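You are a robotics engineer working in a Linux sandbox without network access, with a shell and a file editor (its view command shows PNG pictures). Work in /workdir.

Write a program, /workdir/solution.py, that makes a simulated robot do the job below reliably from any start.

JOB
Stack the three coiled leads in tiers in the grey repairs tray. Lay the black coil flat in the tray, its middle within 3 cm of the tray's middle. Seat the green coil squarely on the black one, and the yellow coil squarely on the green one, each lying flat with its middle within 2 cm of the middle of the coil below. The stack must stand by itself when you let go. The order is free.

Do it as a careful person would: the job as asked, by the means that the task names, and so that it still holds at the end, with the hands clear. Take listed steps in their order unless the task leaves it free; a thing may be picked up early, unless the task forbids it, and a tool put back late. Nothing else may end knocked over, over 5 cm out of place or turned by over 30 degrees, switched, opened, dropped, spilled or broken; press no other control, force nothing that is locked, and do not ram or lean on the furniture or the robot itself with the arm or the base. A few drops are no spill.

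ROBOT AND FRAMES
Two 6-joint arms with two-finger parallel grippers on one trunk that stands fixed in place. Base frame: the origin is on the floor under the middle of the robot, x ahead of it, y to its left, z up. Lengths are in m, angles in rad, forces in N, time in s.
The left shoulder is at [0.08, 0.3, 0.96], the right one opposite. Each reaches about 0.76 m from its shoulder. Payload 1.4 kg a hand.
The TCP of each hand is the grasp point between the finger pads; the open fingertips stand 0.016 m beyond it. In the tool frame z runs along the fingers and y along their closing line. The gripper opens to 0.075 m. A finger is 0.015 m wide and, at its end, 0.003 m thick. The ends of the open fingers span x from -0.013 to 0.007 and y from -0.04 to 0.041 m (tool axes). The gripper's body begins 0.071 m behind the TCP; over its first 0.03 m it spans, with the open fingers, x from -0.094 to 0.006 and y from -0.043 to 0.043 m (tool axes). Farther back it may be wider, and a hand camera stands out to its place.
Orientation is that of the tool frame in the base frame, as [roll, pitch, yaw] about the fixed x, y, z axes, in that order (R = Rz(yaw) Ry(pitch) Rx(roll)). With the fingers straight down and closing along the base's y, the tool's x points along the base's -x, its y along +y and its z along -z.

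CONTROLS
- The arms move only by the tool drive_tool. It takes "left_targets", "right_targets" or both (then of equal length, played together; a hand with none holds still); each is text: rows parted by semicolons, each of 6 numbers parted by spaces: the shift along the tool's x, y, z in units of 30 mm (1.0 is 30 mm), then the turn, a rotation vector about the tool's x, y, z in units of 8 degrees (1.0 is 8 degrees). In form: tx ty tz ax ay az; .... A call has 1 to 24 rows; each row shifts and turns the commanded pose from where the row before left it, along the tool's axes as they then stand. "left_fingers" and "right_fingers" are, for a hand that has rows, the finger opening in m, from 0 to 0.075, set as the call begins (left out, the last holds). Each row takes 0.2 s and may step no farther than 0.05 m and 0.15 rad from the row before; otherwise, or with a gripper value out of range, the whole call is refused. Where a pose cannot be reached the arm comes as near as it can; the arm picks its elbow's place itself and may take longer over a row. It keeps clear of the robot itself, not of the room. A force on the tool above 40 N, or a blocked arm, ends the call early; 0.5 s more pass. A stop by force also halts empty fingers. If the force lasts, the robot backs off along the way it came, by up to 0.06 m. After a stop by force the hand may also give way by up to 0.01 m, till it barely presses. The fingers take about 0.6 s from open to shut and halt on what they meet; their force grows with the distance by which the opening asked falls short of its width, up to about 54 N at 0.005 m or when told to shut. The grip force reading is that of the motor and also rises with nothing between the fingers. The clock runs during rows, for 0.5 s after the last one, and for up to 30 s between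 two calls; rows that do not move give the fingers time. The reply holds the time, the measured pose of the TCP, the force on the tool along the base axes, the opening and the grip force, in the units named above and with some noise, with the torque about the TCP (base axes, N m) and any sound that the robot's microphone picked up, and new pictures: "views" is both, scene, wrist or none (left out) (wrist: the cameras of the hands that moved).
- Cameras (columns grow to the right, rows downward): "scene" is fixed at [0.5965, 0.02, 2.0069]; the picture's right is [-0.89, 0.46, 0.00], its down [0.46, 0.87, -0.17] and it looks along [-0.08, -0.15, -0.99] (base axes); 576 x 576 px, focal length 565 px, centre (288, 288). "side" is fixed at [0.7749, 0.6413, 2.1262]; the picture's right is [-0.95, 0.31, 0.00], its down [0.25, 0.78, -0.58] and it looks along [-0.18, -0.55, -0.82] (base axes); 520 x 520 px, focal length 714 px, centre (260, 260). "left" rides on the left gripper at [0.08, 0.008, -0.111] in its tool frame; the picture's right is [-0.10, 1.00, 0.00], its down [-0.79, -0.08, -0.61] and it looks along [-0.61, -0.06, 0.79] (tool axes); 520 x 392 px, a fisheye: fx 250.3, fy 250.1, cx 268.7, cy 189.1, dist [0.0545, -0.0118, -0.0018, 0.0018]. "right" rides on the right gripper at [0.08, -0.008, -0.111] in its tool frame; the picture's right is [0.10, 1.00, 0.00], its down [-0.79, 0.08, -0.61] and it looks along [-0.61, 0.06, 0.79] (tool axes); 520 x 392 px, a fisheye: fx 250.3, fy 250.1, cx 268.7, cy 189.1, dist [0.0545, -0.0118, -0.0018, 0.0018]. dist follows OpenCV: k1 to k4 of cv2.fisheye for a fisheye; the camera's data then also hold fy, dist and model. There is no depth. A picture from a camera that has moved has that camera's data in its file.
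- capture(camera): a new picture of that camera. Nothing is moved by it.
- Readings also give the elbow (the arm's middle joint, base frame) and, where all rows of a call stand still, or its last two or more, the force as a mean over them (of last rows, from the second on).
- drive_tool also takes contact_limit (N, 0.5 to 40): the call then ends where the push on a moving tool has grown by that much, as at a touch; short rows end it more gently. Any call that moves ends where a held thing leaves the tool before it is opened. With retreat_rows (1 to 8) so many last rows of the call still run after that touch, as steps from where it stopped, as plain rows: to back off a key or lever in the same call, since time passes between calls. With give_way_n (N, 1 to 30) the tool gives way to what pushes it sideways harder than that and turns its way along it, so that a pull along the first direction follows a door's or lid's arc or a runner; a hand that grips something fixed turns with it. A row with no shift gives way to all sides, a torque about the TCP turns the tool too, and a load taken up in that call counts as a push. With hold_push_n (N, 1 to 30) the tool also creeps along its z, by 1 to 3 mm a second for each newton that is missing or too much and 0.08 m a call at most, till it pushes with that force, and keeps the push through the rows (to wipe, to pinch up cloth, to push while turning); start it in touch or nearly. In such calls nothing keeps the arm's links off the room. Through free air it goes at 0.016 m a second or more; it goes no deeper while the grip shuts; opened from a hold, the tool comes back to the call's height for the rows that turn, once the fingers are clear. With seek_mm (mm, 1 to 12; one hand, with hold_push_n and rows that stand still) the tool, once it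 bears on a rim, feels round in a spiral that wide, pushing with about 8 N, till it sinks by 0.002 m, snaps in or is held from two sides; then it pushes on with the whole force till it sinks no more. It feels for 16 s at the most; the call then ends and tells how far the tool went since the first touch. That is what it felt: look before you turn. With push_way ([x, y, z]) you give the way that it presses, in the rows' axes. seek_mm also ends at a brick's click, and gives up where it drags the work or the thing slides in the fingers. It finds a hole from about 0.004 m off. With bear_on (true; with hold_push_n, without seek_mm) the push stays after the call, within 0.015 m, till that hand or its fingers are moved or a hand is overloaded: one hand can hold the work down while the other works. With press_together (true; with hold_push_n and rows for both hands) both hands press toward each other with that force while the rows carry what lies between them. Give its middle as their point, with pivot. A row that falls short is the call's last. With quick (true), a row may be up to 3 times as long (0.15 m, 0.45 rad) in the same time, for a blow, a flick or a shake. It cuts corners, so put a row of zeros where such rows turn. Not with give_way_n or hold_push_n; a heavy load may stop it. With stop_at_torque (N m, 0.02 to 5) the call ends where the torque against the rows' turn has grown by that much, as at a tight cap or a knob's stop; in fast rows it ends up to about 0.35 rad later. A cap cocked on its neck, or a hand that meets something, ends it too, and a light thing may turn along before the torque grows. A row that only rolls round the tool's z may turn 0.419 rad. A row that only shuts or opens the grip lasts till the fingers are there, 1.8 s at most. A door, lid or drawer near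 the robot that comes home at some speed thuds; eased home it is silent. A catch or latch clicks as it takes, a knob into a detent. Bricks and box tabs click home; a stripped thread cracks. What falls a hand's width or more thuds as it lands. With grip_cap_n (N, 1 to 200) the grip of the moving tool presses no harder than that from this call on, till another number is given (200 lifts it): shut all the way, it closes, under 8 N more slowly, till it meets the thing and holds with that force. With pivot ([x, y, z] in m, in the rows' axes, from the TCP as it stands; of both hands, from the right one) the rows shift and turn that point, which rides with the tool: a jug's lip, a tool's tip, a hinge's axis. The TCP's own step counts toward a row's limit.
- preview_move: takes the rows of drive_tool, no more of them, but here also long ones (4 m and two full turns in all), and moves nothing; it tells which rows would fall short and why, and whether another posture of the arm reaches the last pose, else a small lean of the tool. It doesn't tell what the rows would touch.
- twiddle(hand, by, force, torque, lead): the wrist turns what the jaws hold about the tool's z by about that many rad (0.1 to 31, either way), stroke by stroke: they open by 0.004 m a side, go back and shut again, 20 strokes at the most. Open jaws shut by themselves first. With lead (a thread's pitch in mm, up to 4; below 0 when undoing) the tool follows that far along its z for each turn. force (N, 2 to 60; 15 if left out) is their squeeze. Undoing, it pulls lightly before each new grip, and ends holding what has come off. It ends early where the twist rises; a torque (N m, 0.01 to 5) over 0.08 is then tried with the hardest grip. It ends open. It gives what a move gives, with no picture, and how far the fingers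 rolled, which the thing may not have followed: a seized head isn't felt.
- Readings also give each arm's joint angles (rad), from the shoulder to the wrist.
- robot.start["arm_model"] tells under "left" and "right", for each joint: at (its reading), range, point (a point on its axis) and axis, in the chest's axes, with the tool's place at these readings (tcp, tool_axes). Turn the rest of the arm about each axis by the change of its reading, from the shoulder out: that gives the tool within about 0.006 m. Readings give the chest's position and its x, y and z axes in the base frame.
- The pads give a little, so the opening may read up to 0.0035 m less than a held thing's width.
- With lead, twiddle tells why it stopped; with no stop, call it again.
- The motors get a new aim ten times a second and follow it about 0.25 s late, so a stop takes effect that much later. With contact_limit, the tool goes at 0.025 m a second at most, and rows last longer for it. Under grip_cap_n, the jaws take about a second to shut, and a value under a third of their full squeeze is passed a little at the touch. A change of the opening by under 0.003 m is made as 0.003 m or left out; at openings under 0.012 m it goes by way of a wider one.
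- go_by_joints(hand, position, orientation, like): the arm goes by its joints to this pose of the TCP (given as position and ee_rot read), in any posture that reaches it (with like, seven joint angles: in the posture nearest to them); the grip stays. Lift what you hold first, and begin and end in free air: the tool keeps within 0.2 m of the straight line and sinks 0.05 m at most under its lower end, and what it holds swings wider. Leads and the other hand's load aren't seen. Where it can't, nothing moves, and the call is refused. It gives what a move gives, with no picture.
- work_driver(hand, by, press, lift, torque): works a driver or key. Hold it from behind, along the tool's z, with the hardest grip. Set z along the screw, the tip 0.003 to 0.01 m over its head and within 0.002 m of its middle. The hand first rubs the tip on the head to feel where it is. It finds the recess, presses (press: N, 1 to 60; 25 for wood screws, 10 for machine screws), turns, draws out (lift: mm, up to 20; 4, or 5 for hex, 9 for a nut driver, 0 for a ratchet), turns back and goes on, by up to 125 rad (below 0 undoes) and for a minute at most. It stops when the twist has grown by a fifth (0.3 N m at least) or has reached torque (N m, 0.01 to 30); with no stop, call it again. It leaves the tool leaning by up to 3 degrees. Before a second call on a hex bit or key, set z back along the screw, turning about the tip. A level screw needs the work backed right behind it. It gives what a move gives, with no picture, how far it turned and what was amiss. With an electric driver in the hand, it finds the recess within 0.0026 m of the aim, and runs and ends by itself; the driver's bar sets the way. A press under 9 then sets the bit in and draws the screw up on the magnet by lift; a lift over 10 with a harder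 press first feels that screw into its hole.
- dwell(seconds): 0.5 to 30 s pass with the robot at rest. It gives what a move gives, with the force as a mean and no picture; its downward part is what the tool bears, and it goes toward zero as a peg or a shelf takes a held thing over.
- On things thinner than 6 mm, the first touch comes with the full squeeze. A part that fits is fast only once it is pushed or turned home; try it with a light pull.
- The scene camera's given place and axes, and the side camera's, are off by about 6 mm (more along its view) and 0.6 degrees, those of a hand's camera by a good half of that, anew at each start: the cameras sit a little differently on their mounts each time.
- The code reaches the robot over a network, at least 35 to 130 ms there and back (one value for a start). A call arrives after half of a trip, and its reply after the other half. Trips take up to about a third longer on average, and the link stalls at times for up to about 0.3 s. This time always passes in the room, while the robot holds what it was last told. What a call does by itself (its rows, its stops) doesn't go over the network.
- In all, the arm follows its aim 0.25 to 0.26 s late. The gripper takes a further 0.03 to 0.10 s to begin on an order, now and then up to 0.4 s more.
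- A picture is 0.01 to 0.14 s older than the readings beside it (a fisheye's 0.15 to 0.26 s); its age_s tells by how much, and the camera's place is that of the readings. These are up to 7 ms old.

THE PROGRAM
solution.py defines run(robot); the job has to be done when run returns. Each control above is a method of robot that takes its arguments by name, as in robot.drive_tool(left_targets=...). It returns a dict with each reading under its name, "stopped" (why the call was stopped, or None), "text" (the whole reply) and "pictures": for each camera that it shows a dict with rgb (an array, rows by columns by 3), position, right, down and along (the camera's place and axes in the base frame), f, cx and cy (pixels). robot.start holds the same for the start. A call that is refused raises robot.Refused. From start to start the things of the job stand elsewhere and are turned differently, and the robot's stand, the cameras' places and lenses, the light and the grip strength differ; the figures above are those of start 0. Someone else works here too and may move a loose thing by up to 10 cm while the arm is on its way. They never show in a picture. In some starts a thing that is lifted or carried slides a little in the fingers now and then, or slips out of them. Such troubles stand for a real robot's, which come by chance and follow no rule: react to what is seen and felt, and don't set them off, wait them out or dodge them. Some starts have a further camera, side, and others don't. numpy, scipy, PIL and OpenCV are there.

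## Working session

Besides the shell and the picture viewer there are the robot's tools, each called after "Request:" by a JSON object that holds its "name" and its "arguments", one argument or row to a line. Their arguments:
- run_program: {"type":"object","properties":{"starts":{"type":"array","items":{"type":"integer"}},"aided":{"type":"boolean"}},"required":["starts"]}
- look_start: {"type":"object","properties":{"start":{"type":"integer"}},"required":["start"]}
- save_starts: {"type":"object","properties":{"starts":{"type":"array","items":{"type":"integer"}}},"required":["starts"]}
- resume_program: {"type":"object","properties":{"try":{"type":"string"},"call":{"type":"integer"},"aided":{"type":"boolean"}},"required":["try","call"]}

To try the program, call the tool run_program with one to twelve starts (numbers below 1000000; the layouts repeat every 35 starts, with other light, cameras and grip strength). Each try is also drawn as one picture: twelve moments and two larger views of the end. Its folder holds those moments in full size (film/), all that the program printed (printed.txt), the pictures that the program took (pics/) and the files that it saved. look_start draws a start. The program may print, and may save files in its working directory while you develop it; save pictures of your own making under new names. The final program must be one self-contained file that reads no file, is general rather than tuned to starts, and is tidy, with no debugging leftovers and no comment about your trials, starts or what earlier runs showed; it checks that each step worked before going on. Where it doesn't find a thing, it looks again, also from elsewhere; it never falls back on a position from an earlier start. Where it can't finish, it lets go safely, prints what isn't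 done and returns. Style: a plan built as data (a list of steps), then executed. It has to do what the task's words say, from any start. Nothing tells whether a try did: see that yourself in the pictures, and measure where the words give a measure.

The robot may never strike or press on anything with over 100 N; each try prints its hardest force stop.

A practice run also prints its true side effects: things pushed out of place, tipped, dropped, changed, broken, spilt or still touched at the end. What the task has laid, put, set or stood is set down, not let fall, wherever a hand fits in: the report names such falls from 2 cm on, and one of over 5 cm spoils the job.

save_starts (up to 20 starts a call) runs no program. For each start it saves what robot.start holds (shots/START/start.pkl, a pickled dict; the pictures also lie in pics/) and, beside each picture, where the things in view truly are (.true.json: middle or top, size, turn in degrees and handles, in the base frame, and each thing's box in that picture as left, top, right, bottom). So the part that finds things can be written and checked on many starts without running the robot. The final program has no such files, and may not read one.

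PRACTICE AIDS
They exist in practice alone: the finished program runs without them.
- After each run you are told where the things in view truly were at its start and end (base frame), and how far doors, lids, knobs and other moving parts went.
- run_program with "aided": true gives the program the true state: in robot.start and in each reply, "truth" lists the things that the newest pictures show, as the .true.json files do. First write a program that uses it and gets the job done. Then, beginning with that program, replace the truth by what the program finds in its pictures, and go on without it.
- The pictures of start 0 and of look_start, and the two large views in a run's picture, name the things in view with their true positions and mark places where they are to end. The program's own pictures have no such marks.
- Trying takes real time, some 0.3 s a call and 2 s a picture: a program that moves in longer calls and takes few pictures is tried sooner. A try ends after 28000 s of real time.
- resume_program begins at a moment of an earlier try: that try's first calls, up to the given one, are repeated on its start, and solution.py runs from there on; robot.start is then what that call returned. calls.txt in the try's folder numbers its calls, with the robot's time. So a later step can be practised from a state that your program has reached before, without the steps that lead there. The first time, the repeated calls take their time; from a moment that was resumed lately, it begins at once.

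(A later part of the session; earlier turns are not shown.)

Request:
{"name": "run_program", "arguments": {
  "starts": [700,701,703,705,706,707,709,711,712,714,719,721],
  "aided": true
}}

```text
start 700: the program ran to its end; ended at 151 s after 89 calls; force stops 0; side effects: none; picture: runs/021_start700/film.png
truly, at the start (base frame, m): coiled lead middle [0.558, 0.142, 0.915], turned -176.0 degrees; repairs tray top [0.533, -0.1, 0.904], turned -90.0 degrees; coiled lead middle [0.491, -0.32, 0.915], turned -101.0 degrees; coiled lead middle [0.772, -0.352, 0.915], turned 140.0 degrees; offcut of cable middle [0.438, -0.553, 0.883]; repairs tray middle [0.533, -0.1, 0.925], turned -90.0 degrees; channel four level knob middle [0.616, 0.419, 0.944], turned to 110.0 degrees (shut 0.0, open 270.0); channel three level knob middle [0.616, 0.469, 0.944], turned to 160.0 degrees (shut 0.0, open 270.0); channel four bass knob middle [0.659, 0.419, 0.944], turned to 70.0 degrees (shut 0.0, open 270.0); channel two level knob middle [0.616, 0.519, 0.944], turned to 135.0 degrees (shut 0.0, open 270.0); channel three bass knob middle [0.659, 0.469, 0.944], turned to 110.0 degrees (shut 0.0, open 270.0); channel one level knob middle [0.616, 0.569, 0.944], turned to 70.0 degrees (shut 0.0, open 270.0); channel four treble knob middle [0.702, 0.419, 0.944], turned to 135.0 degrees (shut 0.0, open 270.0); small mixer middle [0.678, 0.494, 0.917], turned -90.0 degrees; channel two bass knob middle [0.659, 0.519, 0.944], turned to 160.0 degrees (shut 0.0, open 270.0); case lid middle [0.182, -0.667, 1.06], turned to 0.0 degrees (shut 0.0, open 88.0)
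truly, at the end (base frame, m): coiled lead middle [0.539, -0.098, 0.919], turned -146.0 degrees; repairs tray top [0.533, -0.1, 0.904], turned -90.0 degrees; coiled lead middle [0.532, -0.101, 0.95], turned -93.0 degrees; coiled lead middle [0.531, -0.102, 0.98], turned -157.0 degrees; offcut of cable middle [0.438, -0.553, 0.883]; repairs tray middle [0.533, -0.1, 0.925], turned -90.0 degrees; case lid middle [0.182, -0.667, 1.06], turned to 0.0 degrees (shut 0.0, open 88.0); channel four level knob middle [0.616, 0.419, 0.944], turned to 110.0 degrees (shut 0.0, open 270.0); rear case latch middle [0.271, -0.676, 1.174], turned to -0.0 degrees (shut 0.0, open 80.0); channel three level knob middle [0.616, 0.469, 0.944], turned to 160.0 degrees (shut 0.0, open 270.0); channel four bass knob middle [0.659, 0.419, 0.944], turned to 70.0 degrees (shut 0.0, open 270.0); channel two level knob middle [0.616, 0.519, 0.944], turned to 135.0 degrees (shut 0.0, open 270.0)
truly, parts that move: channel four level knob turns from 0 (shut) to 270 (open) degrees: 110 at the start, 110 to 110 on the way, 110 at the end; channel three level knob turns from 0 (shut) to 270 (open) degrees: 160 at the start, 160 to 160 on the way, 160 at the end; channel four bass knob turns from 0 (shut) to 270 (open) degrees: 70 at the start, 70 to 70 on the way, 70 at the end; channel two level knob turns from 0 (shut) to 270 (open) degrees: 135 at the start, 135 to 135 on the way, 135 at the end; channel three bass knob turns from 0 (shut) to 270 (open) degrees: 110 at the start, 110 to 110 on the way, 110 at the end; channel one level knob turns from 0 (shut) to 270 (open) degrees: 70 at the start, 70 to 70 on the way, 70 at the end; channel four treble knob turns from 0 (shut) to 270 (open)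 degrees: 135 at the start, 135 to 135 on the way, 135 at the end; channel two bass knob turns from 0 (shut) to 270 (open) degrees: 160 at the start, 160 to 160 on the way, 160 at the end

start 701: the program ran to its end; ended at 151 s after 94 calls; force stops 0; side effects: none; picture: runs/021_start701/film.png
truly, at the start (base frame, m): coiled lead middle [0.466, 0.328, 0.915], turned -60.0 degrees; repairs tray top [0.57, -0.055, 0.904], turned -90.0 degrees; coiled lead middle [0.51, -0.304, 0.918], turned -90.0 degrees; coiled lead middle [0.768, -0.217, 0.915], turned 98.0 degrees; offcut of cable middle [0.438, -0.453, 0.883]; case lid middle [0.182, -0.567, 1.06], turned to 0.0 degrees (shut 0.0, open 88.0); repairs tray middle [0.57, -0.055, 0.925], turned -90.0 degrees; channel four level knob middle [0.653, 0.464, 0.944], turned to 110.0 degrees (shut 0.0, open 270.0); channel three level knob middle [0.653, 0.514, 0.944], turned to 160.0 degrees (shut 0.0, open 270.0); foil pack middle [0.26, -0.655, 0.715], turned -80.0 degrees; rear case latch middle [0.271, -0.576, 1.174], turned to -0.0 degrees (shut 0.0, open 80.0); channel two level knob middle [0.653, 0.564, 0.944], turned to 135.0 degrees (shut 0.0, open 270.0); channel one level knob middle [0.653, 0.614, 0.944], turned to 70.0 degrees (shut 0.0, open 270.0); microphone case middle [0.199, -0.646, 1.074], turned -168.0 degrees; channel four bass knob middle [0.696, 0.464, 0.944], turned to 70.0 degrees (shut 0.0, open 270.0); channel three bass knob middle [0.696, 0.514, 0.944], turned to 110.0 degrees (shut 0.0, open 270.0)
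truly, at the end (base frame, m): coiled lead middle [0.568, -0.053, 0.919], turned 1.0 degrees; repairs tray top [0.571, -0.055, 0.904], turned -90.0 degrees; coiled lead middle [0.566, -0.053, 0.95], turned -105.0 degrees; coiled lead middle [0.562, -0.054, 0.98], turned 95.0 degrees; case lid middle [0.182, -0.567, 1.06], turned to 0.0 degrees (shut 0.0, open 88.0); offcut of cable middle [0.436, -0.449, 0.883]; rear case latch middle [0.271, -0.576, 1.174], turned to -0.0 degrees (shut 0.0, open 80.0); microphone case middle [0.199, -0.646, 1.074], turned -168.0 degrees; repairs tray middle [0.571, -0.055, 0.925], turned -90.0 degrees; channel four level knob middle [0.653, 0.464, 0.944], turned to 110.0 degrees (shut 0.0, open 270.0)
truly, parts that move: case lid turns from 0 (shut) to 88 (open) degrees: 0 at the start, 0 to 0 on the way, 0 at the end; channel four level knob turns from 0 (shut) to 270 (open) degrees: 110 at the start, 110 to 110 on the way, 110 at the end; channel three level knob turns from 0 (shut) to 270 (open) degrees: 160 at the start, 160 to 160 on the way, 160 at the end; rear case latch turns from 0 (shut) to 80 (open) degrees: -0 at the start, -0 to -0 on the way, -0 at the end; channel two level knob turns from 0 (shut) to 270 (open) degrees: 135 at the start, 135 to 135 on the way, 135 at the end; channel one level knob turns from 0 (shut) to 270 (open) degrees: 70 at the start, 70 to 70 on the way, 70 at the end; channel four bass knob turns from 0 (shut) to 270 (open) degrees: 70 at the start, 70 to 70 on the way, 70 at the end; channel three bass knob turns from 0 (shut) to 270 (open) degrees: 110 at the start, 110 to 110 on the way, 110 at the end

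start 703: the program ran to its end; ended at 136 s after 82 calls; force stops 0; side effects: none; picture: runs/021_start703/film.png
truly, at the start (base frame, m): coiled lead middle [0.604, 0.345, 0.915], turned -35.0 degrees; repairs tray top [0.57, 0.022, 0.904], turned -90.0 degrees; coiled lead middle [0.523, -0.304, 0.915], turned -168.0 degrees; coiled lead middle [0.809, -0.284, 0.915], turned 44.0 degrees; offcut of cable middle [0.438, -0.553, 0.883]; repairs tray middle [0.57, 0.022, 0.925], turned -90.0 degrees; channel four level knob middle [0.653, 0.541, 0.944], turned to 110.0 degrees (shut 0.0, open 270.0); case lid middle [0.182, -0.667, 1.06], turned to 0.0 degrees (shut 0.0, open 88.0)
truly, at the end (base frame, m): coiled lead middle [0.573, 0.018, 0.919], turned -13.0 degrees; repairs tray top [0.574, 0.021, 0.904], turned -90.0 degrees; coiled lead middle [0.574, 0.02, 0.949], turned 160.0 degrees; coiled lead middle [0.573, 0.02, 0.98], turned 71.0 degrees; offcut of cable middle [0.438, -0.553, 0.883]; case lid middle [0.182, -0.667, 1.06], turned to 0.0 degrees (shut 0.0, open 88.0); repairs tray middle [0.574, 0.021, 0.925], turned -90.0 degrees
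truly, parts that move: channel four level knob turns from 0 (shut) to 270 (open) degrees: 110 at the start, 110 to 110 on the way, 110 at the end; case lid turns from 0 (shut) to 88 (open) degrees: 0 at the start, 0 to 0 on the way, 0 at the end; channel four bass knob turns from 0 (shut) to 270 (open) degrees: 70 at the start, 70 to 70 on the way, 70 at the end; channel four treble knob turns from 0 (shut) to 270 (open) degrees: 135 at the start, 135 to 135 on the way, 135 at the end; channel three level knob turns from 0 (shut) to 270 (open) degrees: 160 at the start, 160 to 160 on the way, 160 at the end; channel three bass knob turns from 0 (shut) to 270 (open) degrees: 110 at the start, 110 to 110 on the way, 110 at the end; channel four input slides from 0 (shut) to 0 (open) mm: -0 at the start, -0 to -0 on the way, -0 at the end; channel three treble knob turns from 0 (shut) to 270 (open) degrees: 70 at the start, 70 to 70 on the way, 70 at the end

start 705: the program ran to its end; ended at 138 s after 84 calls; force stops 0; side effects: none; picture: runs/021_start705/film.png
truly, at the start (base frame, m): coiled lead middle [0.511, 0.267, 0.915], turned 33.0 degrees; repairs tray top [0.57, -0.041, 0.904], turned -90.0 degrees; coiled lead middle [0.503, -0.342, 0.915], turned -17.0 degrees; coiled lead middle [0.797, -0.287, 0.915], turned 137.0 degrees; offcut of cable middle [0.438, -0.603, 0.883]; repairs tray middle [0.57, -0.041, 0.925], turned -90.0 degrees; channel four level knob middle [0.653, 0.477, 0.944], turned to 110.0 degrees (shut 0.0, open 270.0); channel three level knob middle [0.653, 0.527, 0.944], turned to 160.0 degrees (shut 0.0, open 270.0); channel four bass knob middle [0.696, 0.477, 0.944], turned to 70.0 degrees (shut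 0.0, open 270.0); channel two level knob middle [0.653, 0.577, 0.944], turned to 135.0 degrees (shut 0.0, open 270.0)
truly, at the end (base frame, m): coiled lead middle [0.565, -0.045, 0.919], turned 67.0 degrees; repairs tray top [0.574, -0.043, 0.904], turned -90.0 degrees; coiled lead middle [0.573, -0.046, 0.95], turned 57.0 degrees; coiled lead middle [0.569, -0.045, 0.98], turned 164.0 degrees; offcut of cable middle [0.438, -0.603, 0.883]; case lid middle [0.182, -0.717, 1.06], turned to 0.0 degrees (shut 0.0, open 88.0); repairs tray middle [0.574, -0.043, 0.925], turned -90.0 degrees
truly, parts that move: channel four level knob turns from 0 (shut) to 270 (open) degrees: 110 at the start, 110 to 110 on the way, 110 at the end; channel three level knob turns from 0 (shut) to 270 (open) degrees: 160 at the start, 160 to 160 on the way, 160 at the end; channel four bass knob turns from 0 (shut) to 270 (open) degrees: 70 at the start, 70 to 70 on the way, 70 at the end; channel two level knob turns from 0 (shut) to 270 (open) degrees: 135 at the start, 135 to 135 on the way, 135 at the end; case lid turns from 0 (shut) to 88 (open) degrees: 0 at the start, 0 to 0 on the way, 0 at the end; channel four treble knob turns from 0 (shut) to 270 (open) degrees: 135 at the start, 135 to 135 on the way, 135 at the end; channel three bass knob turns from 0 (shut) to 270 (open) degrees: 110 at the start, 110 to 110 on the way, 110 at the end; channel three treble knob turns from 0 (shut) to 270 (open) degrees: 70 at the start, 70 to 70 on the way, 70 at the end

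start 706: the program ran to its end; ended at 140 s after 86 calls; force stops 0; side effects: none; picture: runs/021_start706/film.png
truly, at the start (base frame, m): coiled lead middle [0.477, 0.288, 0.915], turned -170.0 degrees; repairs tray top [0.52, -0.04, 0.904], turned -90.0 degrees; coiled lead middle [0.451, -0.374, 0.915], turned -82.0 degrees; coiled lead middle [0.751, -0.296, 0.915], turned 62.0 degrees; offcut of cable middle [0.388, -0.653, 0.883]; case lid middle [0.132, -0.767, 1.06], turned to 0.0 degrees (shut 0.0, open 88.0); channel four level knob middle [0.603, 0.479, 0.944], turned to 110.0 degrees (shut 0.0, open 270.0); channel three level knob middle [0.603, 0.529, 0.944], turned to 160.0 degrees (shut 0.0, open 270.0); channel four bass knob middle [0.646, 0.479, 0.944], turned to 70.0 degrees (shut 0.0, open 270.0); channel two level knob middle [0.603, 0.579, 0.944], turned to 135.0 degrees (shut 0.0, open 270.0); channel three bass knob middle [0.646, 0.529, 0.944], turned to 110.0 degrees (shut 0.0, open 270.0); repairs tray middle [0.52, -0.04, 0.925], turned -90.0 degrees; channel four treble knob middle [0.689, 0.479, 0.944], turned to 135.0 degrees (shut 0.0, open 270.0); boom forearm middle [0.199, 0.645, 1.275], turned to -0.0 degrees (shut -40.0, open 60.0); channel two bass knob middle [0.646, 0.579, 0.944], turned to 160.0 degrees (shut 0.0, open 270.0)
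truly, at the end (base frame, m): coiled lead middle [0.52, -0.04, 0.919], turned -134.0 degrees; repairs tray top [0.523, -0.042, 0.904], turned -90.0 degrees; coiled lead middle [0.522, -0.039, 0.95], turned -33.0 degrees; coiled lead middle [0.524, -0.041, 0.98], turned 49.0 degrees; repairs tray middle [0.523, -0.042, 0.925], turned -90.0 degrees; channel four level knob middle [0.603, 0.479, 0.944], turned to 110.0 degrees (shut 0.0, open 270.0); offcut of cable middle [0.388, -0.653, 0.883]; channel three level knob middle [0.603, 0.529, 0.944], turned to 160.0 degrees (shut 0.0, open 270.0); boom forearm middle [0.199, 0.645, 1.275], turned to -0.0 degrees (shut -40.0, open 60.0); channel four bass knob middle [0.646, 0.479, 0.944], turned to 70.0 degrees (shut 0.0, open 270.0)
truly, parts that move: case lid turns from 0 (shut) to 88 (open) degrees: 0 at the start, 0 to 0 on the way, 0 at the end; channel four level knob turns from 0 (shut) to 270 (open) degrees: 110 at the start, 110 to 110 on the way, 110 at the end; channel three level knob turns from 0 (shut) to 270 (open) degrees: 160 at the start, 160 to 160 on the way, 160 at the end; channel four bass knob turns from 0 (shut) to 270 (open) degrees: 70 at the start, 70 to 70 on the way, 70 at the end; channel two level knob turns from 0 (shut) to 270 (open) degrees: 135 at the start, 135 to 135 on the way, 135 at the end; channel three bass knob turns from 0 (shut) to 270 (open) degrees: 110 at the start, 110 to 110 on the way, 110 at the end; channel four treble knob turns from 0 (shut) to 270 (open) degrees: 135 at the start, 135 to 135 on the way, 135 at the end; boom forearm turns from -40 (shut) to 60 (open) degrees: -0 at the start, -0 to -0 on the way, -0 at the end

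start 707: the program ran to its end; ended at 331 s after 178 calls; force stops 1, the hardest at 40 N; side effects: none; picture: runs/021_start707/film.png
truly, at the start (base frame, m): coiled lead middle [0.514, 0.307, 0.915], turned -65.0 degrees; repairs tray top [0.52, -0.017, 0.904], turned -90.0 degrees; coiled lead middle [0.486, -0.32, 0.915], turned 153.0 degrees; coiled lead middle [0.751, -0.326, 0.915], turned -120.0 degrees; offcut of cable middle [0.388, -0.553, 0.883]; case lid middle [0.132, -0.667, 1.06], turned to 0.0 degrees (shut 0.0, open 88.0); rear case latch middle [0.221, -0.676, 1.174], turned to -0.0 degrees (shut 0.0, open 80.0); microphone case middle [0.149, -0.746, 1.074], turned -168.0 degrees; front case latch middle [0.054, -0.712, 1.174], turned to -0.0 degrees (shut 0.0, open 80.0); channel four level knob middle [0.603, 0.502, 0.944], turned to 110.0 degrees (shut 0.0, open 270.0); channel three level knob middle [0.603, 0.552, 0.944], turned to 160.0 degrees (shut 0.0, open 270.0); repairs tray middle [0.52, -0.017, 0.925], turned -90.0 degrees; channel four bass knob middle [0.646, 0.502, 0.944], turned to 70.0 degrees (shut 0.0, open 270.0); channel three bass knob middle [0.646, 0.552, 0.944], turned to 110.0 degrees (shut 0.0, open 270.0); channel two level knob middle [0.603, 0.602, 0.944], turned to 135.0 degrees (shut 0.0, open 270.0); manual middle [0.566, -0.72, 0.904], turned -76.0 degrees
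truly, at the end (base frame, m): coiled lead middle [0.52, -0.016, 0.919], turned -105.0 degrees; repairs tray top [0.523, -0.021, 0.904], turned -90.0 degrees; coiled lead middle [0.514, -0.02, 0.95], turned 153.0 degrees; coiled lead middle [0.512, -0.022, 0.979], turned -94.0 degrees; offcut of cable middle [0.388, -0.553, 0.883]; case lid middle [0.132, -0.667, 1.06], turned to 0.0 degrees (shut 0.0, open 88.0); repairs tray middle [0.523, -0.021, 0.925], turned -90.0 degrees; rear case latch middle [0.221, -0.676, 1.174], turned to -0.0 degrees (shut 0.0, open 80.0); channel four level knob middle [0.603, 0.502, 0.944], turned to 110.0 degrees (shut 0.0, open 270.0); channel three level knob middle [0.603, 0.552, 0.944], turned to 160.0 degrees (shut 0.0, open 270.0)
truly, parts that move: case lid turns from 0 (shut) to 88 (open) degrees: 0 at the start, 0 to 0 on the way, 0 at the end; rear case latch turns from 0 (shut) to 80 (open) degrees: -0 at the start, -0 to -0 on the way, -0 at the end; front case latch turns from 0 (shut) to 80 (open) degrees: -0 at the start, -0 to -0 on the way, -0 at the end; channel four level knob turns from 0 (shut) to 270 (open) degrees: 110 at the start, 110 to 110 on the way, 110 at the end; channel three level knob turns from 0 (shut) to 270 (open) degrees: 160 at the start, 160 to 160 on the way, 160 at the end; channel four bass knob turns from 0 (shut) to 270 (open) degrees: 70 at the start, 70 to 70 on the way, 70 at the end; channel three bass knob turns from 0 (shut) to 270 (open) degrees: 110 at the start, 110 to 110 on the way, 110 at the end; channel two level knob turns from 0 (shut) to 270 (open) degrees: 135 at the start, 135 to 135 on the way, 135 at the end

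start 709: the program ran to its end; ended at 132 s after 82 calls; force stops 0; side effects: none; picture: runs/021_start709/film.png
truly, at the start (base frame, m): coiled lead middle [0.56, 0.273, 0.915], turned -45.0 degrees; repairs tray top [0.588, 0.0, 0.904], turned -90.0 degrees; coiled lead middle [0.448, -0.24, 0.915], turned -114.0 degrees; coiled lead middle [0.802, -0.353, 0.915], turned -179.0 degrees; case lid middle [0.132, -0.567, 1.06], turned to 0.0 degrees (shut 0.0, open 88.0); offcut of cable middle [0.388, -0.453, 0.883]; microphone case middle [0.149, -0.646, 1.074], turned -168.0 degrees; front case latch middle [0.054, -0.612, 1.174], turned to -0.0 degrees (shut 0.0, open 80.0); foil pack middle [0.21, -0.655, 0.715], turned -80.0 degrees; manual middle [0.566, -0.62, 0.904], turned -76.0 degrees; remote control middle [0.576, -0.65, 0.915], turned -20.0 degrees; channel four level knob middle [0.671, 0.519, 0.944], turned to 110.0 degrees (shut 0.0, open 270.0)
truly, at the end (base frame, m): coiled lead middle [0.59, -0.004, 0.919], turned 14.0 degrees; repairs tray top [0.595, -0.003, 0.904], turned -90.0 degrees; coiled lead middle [0.591, -0.007, 0.949], turned 169.0 degrees; coiled lead middle [0.589, -0.011, 0.98], turned -132.0 degrees; offcut of cable middle [0.388, -0.453, 0.883]; case lid middle [0.132, -0.567, 1.06], turned to 0.0 degrees (shut 0.0, open 88.0); microphone case middle [0.149, -0.646, 1.074], turned -168.0 degrees; front case latch middle [0.054, -0.612, 1.174], turned to -0.0 degrees (shut 0.0, open 80.0)
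truly, parts that move: case lid turns from 0 (shut) to 88 (open) degrees: 0 at the start, 0 to 0 on the way, 0 at the end; front case latch turns from 0 (shut) to 80 (open) degrees: -0 at the start, -0 to -0 on the way, -0 at the end; channel four level knob turns from 0 (shut) to 270 (open) degrees: 110 at the start, 110 to 110 on the way, 110 at the end; channel four bass knob turns from 0 (shut) to 270 (open) degrees: 70 at the start, 70 to 70 on the way, 70 at the end; channel four treble knob turns from 0 (shut) to 270 (open) degrees: 135 at the start, 135 to 135 on the way, 135 at the end; channel three level knob turns from 0 (shut) to 270 (open) degrees: 160 at the start, 160 to 160 on the way, 160 at the end; channel three bass knob turns from 0 (shut) to 270 (open) degrees: 110 at the start, 110 to 110 on the way, 110 at the end; channel four input slides from 0 (shut) to 0 (open) mm: -0 at the start, -0 to -0 on the way, -0 at the end

start 711: the program ran to its end; ended at 185 s after 110 calls; force stops 0; side effects: none; picture: runs/021_start711/film.png
truly, at the start (base frame, m): coiled lead middle [0.395, 0.197, 0.915], turned -178.0 degrees; repairs tray top [0.52, -0.095, 0.904], turned -90.0 degrees; coiled lead middle [0.457, -0.339, 0.918], turned -91.0 degrees; coiled lead middle [0.8, -0.286, 0.915], turned -138.0 degrees; case lid middle [0.132, -0.567, 1.06], turned to 0.0 degrees (shut 0.0, open 88.0); rear case latch middle [0.221, -0.576, 1.174], turned to -0.0 degrees (shut 0.0, open 80.0); offcut of cable middle [0.389, -0.446, 0.887]; microphone case middle [0.149, -0.646, 1.074], turned -168.0 degrees; channel four level knob middle [0.603, 0.424, 0.944], turned to 110.0 degrees (shut 0.0, open 270.0); channel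 three level knob middle [0.603, 0.474, 0.944], turned to 160.0 degrees (shut 0.0, open 270.0); foil pack middle [0.21, -0.655, 0.715], turned -80.0 degrees; channel four bass knob middle [0.646, 0.424, 0.944], turned to 70.0 degrees (shut 0.0, open 270.0); channel two level knob middle [0.603, 0.524, 0.944], turned to 135.0 degrees (shut 0.0, open 270.0); manual middle [0.566, -0.62, 0.904], turned -76.0 degrees; channel three bass knob middle [0.646, 0.474, 0.944], turned to 110.0 degrees (shut 0.0, open 270.0); remote control middle [0.576, -0.65, 0.915], turned -20.0 degrees
truly, at the end (base frame, m): coiled lead middle [0.523, -0.093, 0.919], turned -102.0 degrees; repairs tray top [0.523, -0.093, 0.904], turned -90.0 degrees; coiled lead middle [0.524, -0.095, 0.95], turned -30.0 degrees; coiled lead middle [0.52, -0.096, 0.98], turned -115.0 degrees; offcut of cable middle [0.384, -0.45, 0.883]; case lid middle [0.132, -0.567, 1.06], turned to 0.0 degrees (shut 0.0, open 88.0); rear case latch middle [0.221, -0.576, 1.174], turned to -0.0 degrees (shut 0.0, open 80.0); microphone case middle [0.149, -0.646, 1.074], turned -168.0 degrees; repairs tray middle [0.523, -0.093, 0.925], turned -90.0 degrees; channel four level knob middle [0.603, 0.424, 0.944], turned to 110.0 degrees (shut 0.0, open 270.0); channel three level knob middle [0.603, 0.474, 0.944], turned to 160.0 degrees (shut 0.0, open 270.0); channel four bass knob middle [0.646, 0.424, 0.944], turned to 70.0 degrees (shut 0.0, open 270.0); channel two level knob middle [0.603, 0.524, 0.944], turned to 135.0 degrees (shut 0.0, open 270.0)
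truly, parts that move: case lid turns from 0 (shut) to 88 (open) degrees: 0 at the start, 0 to 0 on the way, 0 at the end; rear case latch turns from 0 (shut) to 80 (open) degrees: -0 at the start, -0 to -0 on the way, -0 at the end; channel four level knob turns from 0 (shut) to 270 (open) degrees: 110 at the start, 110 to 110 on the way, 110 at the end; channel three level knob turns from 0 (shut) to 270 (open) degrees: 160 at the start, 160 to 160 on the way, 160 at the end; channel four bass knob turns from 0 (shut) to 270 (open) degrees: 70 at the start, 70 to 70 on the way, 70 at the end; channel two level knob turns from 0 (shut) to 270 (open) degrees: 135 at the start, 135 to 135 on the way, 135 at the end; channel three bass knob turns from 0 (shut) to 270 (open) degrees: 110 at the start, 110 to 110 on the way, 110 at the end; channel four treble knob turns from 0 (shut) to 270 (open) degrees: 135 at the start, 135 to 135 on the way, 135 at the end

start 712: the program ran to its end; ended at 128 s after 78 calls; force stops 0; side effects: none; picture: runs/021_start712/film.png
truly, at the start (base frame, m): coiled lead middle [0.488, 0.275, 0.915], turned 166.0 degrees; repairs tray top [0.57, 0.001, 0.904], turned -90.0 degrees; coiled lead middle [0.475, -0.292, 0.915], turned -90.0 degrees; coiled lead middle [0.786, -0.272, 0.915], turned 132.0 degrees; offcut of cable middle [0.438, -0.603, 0.883]; repairs tray middle [0.57, 0.001, 0.925], turned -90.0 degrees; channel four level knob middle [0.653, 0.52, 0.944], turned to 110.0 degrees (shut 0.0, open 270.0); channel three level knob middle [0.653, 0.57, 0.944], turned to 160.0 degrees (shut 0.0, open 270.0)
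truly, at the end (base frame, m): coiled lead middle [0.564, -0.001, 0.919], turned 96.0 degrees; repairs tray top [0.57, 0.001, 0.904], turned -90.0 degrees; coiled lead middle [0.56, 0.0, 0.95], turned -152.0 degrees; coiled lead middle [0.56, -0.003, 0.98], turned 159.0 degrees; offcut of cable middle [0.438, -0.603, 0.883]; case lid middle [0.182, -0.717, 1.06], turned to 0.0 degrees (shut 0.0, open 88.0)
truly, parts that move: channel four level knob turns from 0 (shut) to 270 (open) degrees: 110 at the start, 110 to 110 on the way, 110 at the end; channel three level knob turns from 0 (shut) to 270 (open) degrees: 160 at the start, 160 to 160 on the way, 160 at the end; case lid turns from 0 (shut) to 88 (open) degrees: 0 at the start, 0 to 0 on the way, 0 at the end; channel four bass knob turns from 0 (shut) to 270 (open) degrees: 70 at the start, 70 to 70 on the way, 70 at the end; channel four treble knob turns from 0 (shut) to 270 (open) degrees: 135 at the start, 135 to 135 on the way, 135 at the end; channel three bass knob turns from 0 (shut) to 270 (open) degrees: 110 at the start, 110 to 110 on the way, 110 at the end; channel four input slides from 0 (shut) to 0 (open) mm: -0 at the start, -0 to -0 on the way, -0 at the end; channel three treble knob turns from 0 (shut) to 270 (open) degrees: 70 at the start, 70 to 70 on the way, 70 at the end

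start 714: the program ran to its end; ended at 145 s after 85 calls; force stops 0; side effects: none; picture: runs/021_start714/film.png
truly, at the start (base frame, m): coiled lead middle [0.506, 0.296, 0.915], turned -136.0 degrees; repairs tray top [0.508, -0.05, 0.904], turned -90.0 degrees; coiled lead middle [0.446, -0.321, 0.915], turned -82.0 degrees; coiled lead middle [0.686, -0.392, 0.915], turned 74.0 degrees; offcut of cable middle [0.438, -0.503, 0.883]; case lid middle [0.182, -0.617, 1.06], turned to 0.0 degrees (shut 0.0, open 88.0); channel four level knob middle [0.591, 0.469, 0.944], turned to 110.0 degrees (shut 0.0, open 270.0); channel three level knob middle [0.591, 0.519, 0.944], turned to 160.0 degrees (shut 0.0, open 270.0); foil pack middle [0.26, -0.705, 0.715], turned -80.0 degrees; channel four bass knob middle [0.634, 0.469, 0.944], turned to 70.0 degrees (shut 0.0, open 270.0); rear case latch middle [0.271, -0.626, 1.174], turned to -0.0 degrees (shut 0.0, open 80.0); repairs tray middle [0.508, -0.05, 0.925], turned -90.0 degrees; channel two level knob middle [0.591, 0.569, 0.944], turned to 135.0 degrees (shut 0.0, open 270.0); microphone case middle [0.199, -0.696, 1.074], turned -168.0 degrees; channel three bass knob middle [0.634, 0.519, 0.944], turned to 110.0 degrees (shut 0.0, open 270.0); channel four treble knob middle [0.677, 0.469, 0.944], turned to 135.0 degrees (shut 0.0, open 270.0)
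truly, at the end (base frame, m): coiled lead middle [0.509, -0.053, 0.919], turned 145.0 degrees; repairs tray top [0.509, -0.05, 0.904], turned -90.0 degrees; coiled lead middle [0.508, -0.053, 0.95], turned -117.0 degrees; coiled lead middle [0.506, -0.052, 0.98], turned 84.0 degrees; offcut of cable middle [0.438, -0.503, 0.883]; case lid middle [0.182, -0.617, 1.06], turned to 0.0 degrees (shut 0.0, open 88.0); rear case latch middle [0.271, -0.626, 1.174], turned to -0.0 degrees (shut 0.0, open 80.0); repairs tray middle [0.509, -0.05, 0.925], turned -90.0 degrees; channel four level knob middle [0.591, 0.469, 0.944], turned to 110.0 degrees (shut 0.0, open 270.0); front case latch middle [0.104, -0.662, 1.174], turned to -0.0 degrees (shut 0.0, open 80.0); microphone case middle [0.199, -0.696, 1.074], turned -168.0 degrees; channel three level knob middle [0.591, 0.519, 0.944], turned to 160.0 degrees (shut 0.0, open 270.0); channel four bass knob middle [0.634, 0.469, 0.944], turned to 70.0 degrees (shut 0.0, open 270.0)
truly, parts that move: case lid turns from 0 (shut) to 88 (open) degrees: 0 at the start, 0 to 0 on the way, 0 at the end; channel four level knob turns from 0 (shut) to 270 (open) degrees: 110 at the start, 110 to 110 on the way, 110 at the end; channel three level knob turns from 0 (shut) to 270 (open) degrees: 160 at the start, 160 to 160 on the way, 160 at the end; channel four bass knob turns from 0 (shut) to 270 (open) degrees: 70 at the start, 70 to 70 on the way, 70 at the end; rear case latch turns from 0 (shut) to 80 (open) degrees: -0 at the start, -0 to -0 on the way, -0 at the end; channel two level knob turns from 0 (shut) to 270 (open) degrees: 135 at the start, 135 to 135 on the way, 135 at the end; channel three bass knob turns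 from 0 (shut) to 270 (open) degrees: 110 at the start, 110 to 110 on the way, 110 at the end; channel four treble knob turns from 0 (shut) to 270 (open) degrees: 135 at the start, 135 to 135 on the way, 135 at the end

start 719: the program ran to its end; ended at 136 s after 81 calls; force stops 0; side effects: none; picture: runs/021_start719/film.png
truly, at the start (base frame, m): coiled lead middle [0.572, 0.306, 0.915], turned -28.0 degrees; repairs tray top [0.629, -0.05, 0.904], turned -90.0 degrees; coiled lead middle [0.483, -0.313, 0.915], turned 82.0 degrees; coiled lead middle [0.816, -0.291, 0.915], turned 104.0 degrees; case lid middle [0.132, -0.617, 1.06], turned to 0.0 degrees (shut 0.0, open 88.0); offcut of cable middle [0.388, -0.503, 0.883]; microphone case middle [0.149, -0.696, 1.074], turned -168.0 degrees; foil pack middle [0.21, -0.705, 0.715], turned -80.0 degrees; manual middle [0.566, -0.67, 0.904], turned -76.0 degrees; headphones middle [0.1, -0.866, 1.074], turned -22.0 degrees; remote control middle [0.576, -0.7, 0.915], turned -20.0 degrees; channel four level knob middle [0.712, 0.469, 0.944], turned to 110.0 degrees (shut 0.0, open 270.0)
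truly, at the end (base frame, m): coiled lead middle [0.616, -0.047, 0.919], turned -80.0 degrees; repairs tray top [0.629, -0.05, 0.904], turned -90.0 degrees; coiled lead middle [0.617, -0.045, 0.95], turned 163.0 degrees; coiled lead middle [0.615, -0.046, 0.98], turned 109.0 degrees; offcut of cable middle [0.388, -0.503, 0.883]; case lid middle [0.132, -0.617, 1.06], turned to 0.0 degrees (shut 0.0, open 88.0); microphone case middle [0.149, -0.696, 1.074], turned -168.0 degrees
truly, parts that move: case lid turns from 0 (shut) to 88 (open) degrees: 0 at the start, 0 to 0 on the way, 0 at the end; channel four level knob turns from 0 (shut) to 270 (open) degrees: 110 at the start, 110 to 110 on the way, 110 at the end; channel three level knob turns from 0 (shut) to 270 (open) degrees: 160 at the start, 160 to 160 on the way, 160 at the end; channel four bass knob turns from 0 (shut) to 270 (open) degrees: 70 at the start, 70 to 70 on the way, 70 at the end; channel three bass knob turns from 0 (shut) to 270 (open) degrees: 110 at the start, 110 to 110 on the way, 110 at the end; channel four treble knob turns from 0 (shut) to 270 (open) degrees: 135 at the start, 135 to 135 on the way, 135 at the end; channel two level knob turns from 0 (shut) to 270 (open) degrees: 135 at the start, 135 to 135 on the way, 135 at the end; channel three treble knob turns from 0 (shut) to 270 (open) degrees: 70 at the start, 70 to 70 on the way, 70 at the end

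start 721: the program ran to its end; ended at 155 s after 96 calls; force stops 0; side effects: none; picture: runs/021_start721/film.png
truly, at the start (base frame, m): coiled lead middle [0.544, 0.302, 0.915], turned 115.0 degrees; repairs tray top [0.57, 0.03, 0.904], turned -90.0 degrees; coiled lead middle [0.434, -0.193, 0.915], turned 107.0 degrees; coiled lead middle [0.776, -0.28, 0.915], turned 114.0 degrees; offcut of cable middle [0.438, -0.553, 0.883]; case lid middle [0.182, -0.667, 1.06], turned to 0.0 degrees (shut 0.0, open 88.0); repairs tray middle [0.57, 0.03, 0.925], turned -90.0 degrees; foil pack middle [0.26, -0.755, 0.715], turned -80.0 degrees; channel four level knob middle [0.653, 0.548, 0.944], turned to 110.0 degrees (shut 0.0, open 270.0); microphone case middle [0.199, -0.746, 1.074], turned -168.0 degrees
truly, at the end (base frame, m): coiled lead middle [0.57, 0.034, 0.919], turned 63.0 degrees; repairs tray top [0.575, 0.033, 0.904], turned -90.0 degrees; coiled lead middle [0.579, 0.035, 0.95], turned 87.0 degrees; coiled lead middle [0.579, 0.032, 0.98], turned 156.0 degrees; offcut of cable middle [0.438, -0.553, 0.883]; case lid middle [0.182, -0.667, 1.06], turned to 0.0 degrees (shut 0.0, open 88.0); repairs tray middle [0.575, 0.033, 0.925], turned -90.0 degrees
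truly, parts that move: case lid turns from 0 (shut) to 88 (open) degrees: 0 at the start, 0 to 0 on the way, 0 at the end; channel four level knob turns from 0 (shut) to 270 (open) degrees: 110 at the start, 110 to 110 on the way, 110 at the end; channel four bass knob turns from 0 (shut) to 270 (open) degrees: 70 at the start, 70 to 70 on the way, 70 at the end; channel four treble knob turns from 0 (shut) to 270 (open) degrees: 135 at the start, 135 to 135 on the way, 135 at the end; channel three level knob turns from 0 (shut) to 270 (open) degrees: 160 at the start, 160 to 160 on the way, 160 at the end; channel three bass knob turns from 0 (shut) to 270 (open) degrees: 110 at the start, 110 to 110 on the way, 110 at the end; channel four input slides from 0 (shut) to 0 (open) mm: -0 at the start, -0 to -0 on the way, -0 at the end; channel three treble knob turns from 0 (shut) to 270 (open) degrees: 70 at the start, 70 to 70 on the way, 70 at the end
```

```bash
cd /workdir; python sum.py '021*';  grep -v '^$' runs/021_start707/printed.txt | grep -v 'hold@\|marks' | cut -c1-190 | sed -n 1,150p
```

```text
021_start700 [3, 6, 1] Tlb x Tlb t0/h7 Trg t2/h-1 Dry Try t0/h-1 89 clock 151.1
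021_start701 [4, 2, 4] Tlb t0/h1 Trg SLIP BACK x Trg t0/h1 Dry Try t0/h4 94 clock 151.3
021_start703 [3, 3, 1] Tlb t0/h-1 Trg t0/h4 Dry Try t0/h3 82 clock 135.8
021_start705 [5, 6, 3] Tlb t0/h3 Trg t0/h11 Dry Try t0/h2 84 clock 138.2
021_start706 [1, 3, 2] Tlb t0/h6 Trg x Trg t0/h4 Dry Try t0/h6 86 clock 139.6
021_start707 [2, 8, 2] Tlb x Tlb t0/h2 Trg t4/h10 Dry x Dry x Dry x Dry OOR OOR Dry x Try x Try x Try x Try x Try x Try FORCE x Try t0/h-1 178 clock 331.1
021_start709 [4, 3, 5] Tlb t0/h5 Trg t0/h7 Dry Try t0/h3 82 clock 132.4
021_start711 [3, 2, 2] Tlb x Tlb t0/h5 Trg SLIP BACK x Trg SLIP BACK x Trg t0/h2 Dry Try t0/h0 110 clock 185.0
021_start712 [8, 1, 4] Tlb t0/h1 Trg t0/h-3 Dry Try t0/h2 78 clock 127.6
021_start714 [2, 1, 1] Tlb SLIP BACK x Tlb SLIP BACK x Tlb t0/h3 Trg t0/h3 Try t0/h3 85 clock 145.3
021_start719 [13, 2, 2] Tlb t2/h1 Trg t0/h4 Dry Try t0/h2 81 clock 135.7
021_start721 [8, 12, 1] Tlb x Tlb t0/h2 Trg t0/h16 Dry Try t16/h5 96 clock 154.7
SURVEY call 5 t7 tray [511 -21] T[520 -17 925] tilt 0 | black [503 300 915] t0 T[514 307 915] tilt 0 | green [478 -326 915] t0 T[486 -320 915] tilt 0 | yellow [746 -330 915] t0 T[751 -326 91
 TAKE left black angle 151 pitch 42 reach 0.423
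    see@7 wrist black d [40 58 -1] [-5.  2. -0.] q0.75 s0.90 
   take -> False w 0.0419 err [1 2 47] read z 970 F [-0.4, -1.0, 2.9]
SURVEY call 9 t17 tray [511 -21] T[520 -17 925] tilt 0 | green [478 -326 915] t0 T[486 -320 915] tilt 0 | yellow [746 -330 915] t0 T[751 -326 915] tilt 0 | black [556 371 915] t0 T[567 378 9
 TAKE left black angle -164 pitch 35 reach 0.481
    see@11 wrist black d [13 8 -5] [-1.  0. -0.] q0.96 s0.93 
     go [527 420 968] err [-1 -1 -1] F [-4.5, -1.6, -1.9] w 0.0419 
    see@13 wrist black d [1 0 0] [-0. -1. -0.] q0.97 s0.92 
     go [527 420 923] err [1 0 1] F [0.2, -0.1, 1.5] w 0.0419 
   take -> True w 0.0234 err [1 0 1] read z 918 F [-1.9, 0.1, 0.6]
 LAY left black tray
    see@22 scene black d [6 9 0] [ 0.  0. -1.] q0.91 s0.67 [518 -12 1040]T[526 -6 1037] tilt 1
     go [512 34 999] err [-2 1 -3] F [6.4, -3.5, 1.3] w 0.0234 
    see@25 scene black d [0 0 0] [ 0. -0. -0.] q0.91 s0.67 [509 -21 987]T[517 -13 983] tilt 2
     go [512 34 940] err [1 0 4] F [4.1, -2.8, -0.3] w 0.0234 
     go [512 34 925] err [1 -3 5] F [-6.4, 5.1, -1.2] w 0.0234 
   release [511 -21 919] tilt 0 reach 0.540 offset [-8 0 6] high 2
     go [513 31 969] err [2 1 2] F [-8.8, 6.2, -3.7] w 0.0354 
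   lay -> True
SURVEY call 31 t52 tray [514 -25] T[523 -21 925] tilt 0 | green [478 -326 915] t0 T[486 -320 915] tilt 0 | yellow [746 -330 915] t0 T[751 -326 915] tilt 0 | black [513 -23 919] t0 T[520 -16 
 TAKE right green angle 76 pitch 42 reach 0.399
    see@33 wrist green d [20 0 18] [-1. -6. -0.] q0.95 s0.90 
     go [437 -374 968] err [1 0 1] F [-3.3, -0.5, -2.8] w 0.0419 
    see@35 wrist green d [1 1 3] [-1. -6. -0.] q1.01 s0.97 
     go [437 -374 923] err [1 1 1] F [0.1, 0.2, 1.4] w 0.0419 
   take -> True w 0.0178 err [0 0 1] read z 937 F [-1.5, 0.4, 1.8]
 LAY right green black
    see@44 scene green d [14 -22 0] [-1.  0. -2.] q0.87 s0.60 [528 -43 1035]T[539 -37 1027] tilt 9
     go [486 -79 1005] err [-3 -2 -3] F [-9.3, -8.7, -6.9] w 0.0168 
    see@47 scene green d [-2 -5 0] [-0.  0. -1.] q0.78 s0.47 [508 -30 989]T[519 -21 976] tilt 6
     go [484 -81 1007] err [8 6 14] F [-5.9, -4.5, -7.6] w 0.0168 
    see@50 scene green d [-1 3 0] [-0. -0. -1.] q0.73 s0.53 [518 -16 1015]T[529 -6 999] tilt 2
     go [484 -81 1007] err [-4 -4 -13] F [4.6, 4.3, -0.5] w 0.0168 
    see@53 scene green d [-1 -1 0] [-0.  0. -1.] q0.71 s0.43 [506 -29 984]T[516 -18 969] tilt 4
     go [484 -81 1007] err [9 7 5] F [-7.5, -6.7, -8.9] w 0.0168 
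     go [486 -80 978] err [-7 -4 2] F [-5.4, -4.2, -5.7] w 0.0168 
     go [486 -80 963] err [-8 -5 13] F [-3.8, -2.5, 1.8] w 0.0168 
   release [512 -24 953] tilt 4 reach 0.531 offset [-10 -26 -13] high 10
     go [480 -85 1006] err [-5 -4 3] F [-0.9, -0.5, -1.2] w 0.0347 
   lay -> True
     go [240 -300 1010] err [-8 -4 1] F [2.4, 1.9, 3.1] w 0.0347 
SURVEY call 60 t94 tray [514 -25] T[523 -21 925] tilt 0 | yellow [746 -330 915] t0 T[751 -326 915] tilt 0 | black [513 -23 919] t0 T[520 -16 919] tilt 0 | green [506 -26 949] t0 T[514 -20 95
 DRAW right yellow pitch 52 roll 0 [-120 1 0] reach 0.675
     go [697 -330 980] err [6 0 25] F [-14.2, 1.4, -1.0] w 0.0 
    see@62 wrist yellow d [-30 -30 -15] [0. 0. 0.] q0.00 s0.55 
   draw -> False
     go [240 -300 1010] err [-5 -1 -13] F [2.4, -0.5, 0.5] w 0.035 
SURVEY call 64 t107 tray [514 -25] T[523 -21 925] tilt 0 | yellow [746 -330 915] t0 T[751 -326 915] tilt 0 | black [513 -23 919] t0 T[520 -16 919] tilt 0 | green [506 -26 949] t0 T[514 -20 9
 DRAW right yellow pitch 49 roll 30 [-116 5 0] reach 0.666
     go [698 -328 980] err [-4 0 -9] F [-4.4, -1.1, -3.3] w 0.0 
    see@66 wrist yellow d [28 0 13] [ 0. 12. -0.] q0.95 s0.83 
     go [698 -328 980] err [-2 1 -4] F [-28.9, 1.8, -10.6] w 0.0 
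    see@68 wrist yellow d [8 1 12] [ 2.  8. -0.] q0.93 s1.00 
     go [698 -328 980] err [-6 -1 -13] F [13.3, -1.7, 3.1] w 0.0 
    see@70 wrist yellow d [-25 4 -11] [-1. -3.  0.] q0.97 s1.00 
     go [698 -328 980] err [-10 -1 1] F [-5.4, -0.6, -2.2] w 0.0 
    see@72 wrist yellow d [5 -2 10] [-1. -4.  0.] q1.01 s0.92 
     go [698 -328 980] err [-6 0 -16] F [-4.6, -0.3, -0.7] w 0.0 
   draw -> False
     go [240 -300 1010] err [11 0 25] F [2.2, -0.4, 3.9] w 0.035 
SURVEY call 75 t128 tray [514 -25] T[523 -21 925] tilt 0 | yellow [746 -330 915] t0 T[751 -326 915] tilt 0 | black [513 -23 919] t0 T[520 -16 919] tilt 0 | green [506 -26 949] t0 T[514 -20 9
 DRAW right yellow pitch 49 roll -30 [-117 5 0] reach 0.667
     go [698 -328 980] err [-15 -2 -16] F [7.9, -0.3, 4.4] w 0.0 
    see@77 wrist yellow d [13 3 27] [-1. -4. -0.] q0.98 s0.72 
     go [698 -328 980] err [-8 0 -12] F [6.5, -0.3, 1.3] w 0.0 
    see@79 wrist yellow d [6 3 10] [-1. -3.  0.] q0.96 s0.83 
     go [698 -328 980] err [-8 -1 0] F [-12.2, 0.4, -4.5] w 0.0 
    see@81 wrist yellow d [3 1 8] [-0. -4.  0.] q0.93 s0.92 
     go [698 -328 980] err [-8 0 -8] F [-14.4, -0.5, -3.8] w 0.0 
    see@83 wrist yellow d [3 1 6] [-0. -5.  0.] q0.94 s0.90 
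     go [698 -328 980] err [-6 -1 -4] F [-13.0, 0.0, -3.6] w 0.0 
   draw -> False
     go [240 -300 1010] err [11 0 25] F [3.5, 0.4, 3.6] w 0.035 
SURVEY call 86 t147 tray [514 -25] T[523 -21 925] tilt 0 | yellow [746 -330 915] t0 T[752 -325 915] tilt 0 | black [513 -23 919] t0 T[520 -16 919] tilt 0 | green [506 -26 949] t0 T[514 -20 9
 DRAW right yellow pitch 46 roll 55 [-117 5 0] reach 0.667
     go [699 -328 981] err [-11 -1 -8] F [-4.0, -0.8, 0.0] w 0.0 
    see@88 wrist yellow d [20 0 32] [ 1. -6.  0.] q0.97 s0.77 
     go [699 -328 981] err [-5 0 3] F [6.5, -1.0, 3.0] w 0.0 
    see@90 wrist yellow d [4 1 8] [-2. -4. -0.] q0.97 s0.88 
     go [699 -328 981] err [-5 0 -27] F [10.0, -1.0, 2.0] w 0.0 
    see@92 wrist yellow d [-2 0 0] [-0. -4. -0.] q0.96 s0.82 
     go [699 -328 936] err [-7 -1 -5] F [10.2, -0.6, 4.1] w 0.0 
     press err [-7 -1 -6] [-0. -0. -0.] aim [-8 4 -18] F [9.5, -2.0, 7.5]
     press err [-27 0 -34] [ 0. 13.  1.] aim [9 2 17] F [8.3, -0.9, 1.6]
     go [582 -323 936] err [-27 0 -34] F [8.3, -0.9, 1.6] w 0.0 
     go [560 -323 947] err [5 -1 3] F [-6.8, 0.7, -2.1] w 0.0 
   draw -> True
      !! call 98 ['right hand out of reach, approached as far as the arm can: row 14 (row 14: joint 4 at its end (1 is at the shoulder); short by 0.011 m and 0.035 rad)']
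     go [240 -300 1010] err [21 -5 31] F [2.8, -0.9, 3.3] w 0.035 FALSE
      !! call 99 ['right hand out of reach, approached as far as the arm can: row 1 (row 1: joint 4 at its end (1 is at the shoulder); short by 0.014 m and 0.017 rad)']
     go [241 -304 1070] err [38 -1 -20] F [-3.2, 0.8, -3.7] w 0.035 FALSE
     go [240 -300 1010] err [11 0 16] F [2.5, -0.5, 3.2] w 0.035 
SURVEY call 102 t176 tray [514 -25] T[523 -21 925] tilt 0 | black [513 -23 919] t0 T[520 -16 919] tilt 0 | green [506 -25 949] t0 T[514 -20 950] tilt 0 | yellow [694 -328 915] t0 T[700 -324 
 DRAW right yellow pitch 46 roll 0 [-83 3 0] reach 0.633
    see@104 wrist yellow d [6 0 15] [-0. -7.  0.] q0.94 s0.85 
     go [647 -326 981] err [2 0 18] F [-10.2, 1.2, -4.8] w 0.0 
    see@106 wrist yellow d [13 0 26] [-1. -8.  0.] q0.93 s0.92 
     go [647 -326 981] err [4 0 -27] F [13.7, 0.0, 4.2] w 0.0 
    see@108 wrist yellow d [29 -16 -4] [ 0.  0. -0.] q0.22 s0.87 
   draw -> False
     go [240 -300 1010] err [-1 -1 11] F [2.1, -0.2, 3.7] w 0.035 
SURVEY call 110 t191 tray [514 -25] T[523 -21 925] tilt 0 | black [513 -23 919] t0 T[520 -16 919] tilt 0 | green [506 -26 949] t0 T[514 -20 950] tilt 0 | yellow [695 -328 915] t0 T[700 -324 
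 TAKE right yellow angle -139 pitch 47 reach 0.615
    see@112 wrist yellow d [14 10 23] [-3. -3.  0.] q0.93 s0.88 
     go [683 -270 968] err [3 -1 14] F [-4.0, -0.7, -1.2] w 0.0419 
    see@114 wrist yellow d [30 1 23] [ 3.  9. -0.] q0.93 s0.98 
   take -> False w 0.0419 err [16 12 77] read z 1000 F [-4.0, -0.7, -1.2]
SURVEY call 116 t206 tray [514 -25] T[523 -21 925] tilt 0 | black [513 -23 919] t0 T[520 -16 919] tilt 0 | green [506 -25 949] t0 T[514 -20 950] tilt 0 | yellow [695 -328 915] t0 T[700 -324 
 TAKE right yellow angle 11 pitch 47 reach 0.615
    see@118 wrist yellow d [16 -1 27] [-1. -5. -0.] q0.93 s0.88 
     go [676 -382 968] err [2 -1 16] F [-10.8, 1.7, -4.5] w 0.0419 
    see@120 wrist yellow d [35 4 13] [-1. 12. -0.] q0.86 s1.00 
   take -> False w 0.0419 err [17 -3 87] read z 1010 F [-10.8, 1.7, -4.5]
SURVEY call 122 t221 tray [514 -25] T[523 -21 925] tilt 0 | black [513 -23 919] t0 T[520 -16 919] tilt 0 | green [506 -26 949] t0 T[514 -20 950] tilt 0 | yellow [695 -328 915] t0 T[700 -324 
 TAKE right yellow angle -16 pitch 47 reach 0.615
     go [654 -368 968] err [-5 0 9] F [-8.2, -0.5, -3.5] w 0.0419 
    see@124 wrist yellow d [43 0 6] [ 3. 13. -0.] q0.86 s1.00 
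   take -> False w 0.0419 err [-6 -2 54] read z 977 F [-8.2, -0.5, -3.5]
SURVEY call 126 t233 tray [514 -25] T[523 -21 925] tilt 0 | black [513 -23 919] t0 T[520 -16 919] tilt 0 | green [506 -26 949] t0 T[514 -20 950] tilt 0 | yellow [695 -328 915] t0 T[700 -324 
 TAKE right yellow angle -139 pitch 47 reach 0.615
    see@128 wrist yellow d [13 11 24] [-1. -4.  0.] q0.94 s0.90 
     go [683 -270 968] err [1 -2 21] F [-12.3, -1.6, -5.4] w 0.0419 
    see@130 wrist yellow d [42 2 6] [ 5. 14. -0.] q0.84 s1.00 
   take -> False w 0.0419 err [13 12 88] read z 1011 F [-12.3, -1.6, -5.4]
     go [240 -300 1010] err [1 0 -9] F [4.1, 1.5, 3.2] w 0.035 
SURVEY call 132 t248 tray [514 -25] T[523 -21 925] tilt 0 | black [513 -23 919] t0 T[520 -16 919] tilt 0 | green [506 -26 949] t0 T[514 -20 950] tilt 0 | yellow [695 -328 915] t0 T[700 -324 
 TAKE right yellow angle 11 pitch 47 reach 0.615
    see@134 wrist yellow d [17 -1 26] [-1. -5. -0.] q0.92 s0.88 
     go [676 -382 968] err [0 0 14] F [-10.0, 0.4, -3.8] w 0.0419 
    see@136 wrist yellow d [12 -1 20] [-1. -7.  0.] q0.93 s0.97 
     go [676 -382 968] err [3 -1 -13] F [-7.5, 0.7, -3.2] w 0.0419 
    see@138 wrist yellow d [-6 3 -15] [-0. -4.  0.] q0.94 s0.68 
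     go [676 -382 968] err [-1 0 28] F [-12.8, 2.0, -3.4] w 0.0419 
    see@140 wrist yellow d [7 1 16] [-0. -6.  0.] q0.91 s0.82 
     go [676 -382 968] err [3 0 -24] F [18.1, -2.3, 3.8] w 0.0419 
   take -> False w 0.0419 err [30 0 64] read z 987 F [18.1, -2.3, 3.8]
SURVEY call 143 t269 tray [514 -25] T[523 -21 925] tilt 0 | black [513 -23 919] t0 T[520 -16 919] tilt 0 | green [506 -26 949] t0 T[514 -20 950] tilt 0 | yellow [695 -328 915] t0 T[701 -324 
 TAKE right yellow angle -16 pitch 47 reach 0.615
     go [654 -368 968] err [-4 1 8] F [-9.8, -0.8, -4.0] w 0.0419 
    see@145 wrist yellow d [40 -1 8] [ 3. 14. -0.] q0.85 s1.00 
     go [654 -368 968] err [1 -2 -8] F [-22.5, -0.1, -7.6] w 0.0419 
    see@147 wrist yellow d [-17 4 14] [-1. -6. -0.] q0.97 s0.95 
      !! call 148 ['stops so far: 1, the hardest at 40 N', 'stopped in row 2 (right hand): the force on the tool passed its limit at 40 N (the readings are from after the stop); the commande
     go [654 -368 968] err [8 -4 -36] F [7.2, 0.1, 0.0] w 0.0419 FALSE
   take -> False w 0.0419 err [32 -2 35] read z 958 F [7.2, 0.1, 0.0]
SURVEY call 151 t287 tray [514 -25] T[523 -21 925] tilt 0 | black [513 -23 919] t0 T[520 -16 919] tilt 0 | green [506 -26 949] t0 T[514 -20 950] tilt 0 | yellow [695 -328 915] t0 T[701 -324 
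 TAKE right yellow angle -139 pitch 47 reach 0.615
    see@153 wrist yellow d [13 10 24] [-1. -4.  0.] q0.97 s0.90 
     go [683 -270 968] err [-1 -1 14] F [-10.2, -1.6, -5.3] w 0.0419 
```

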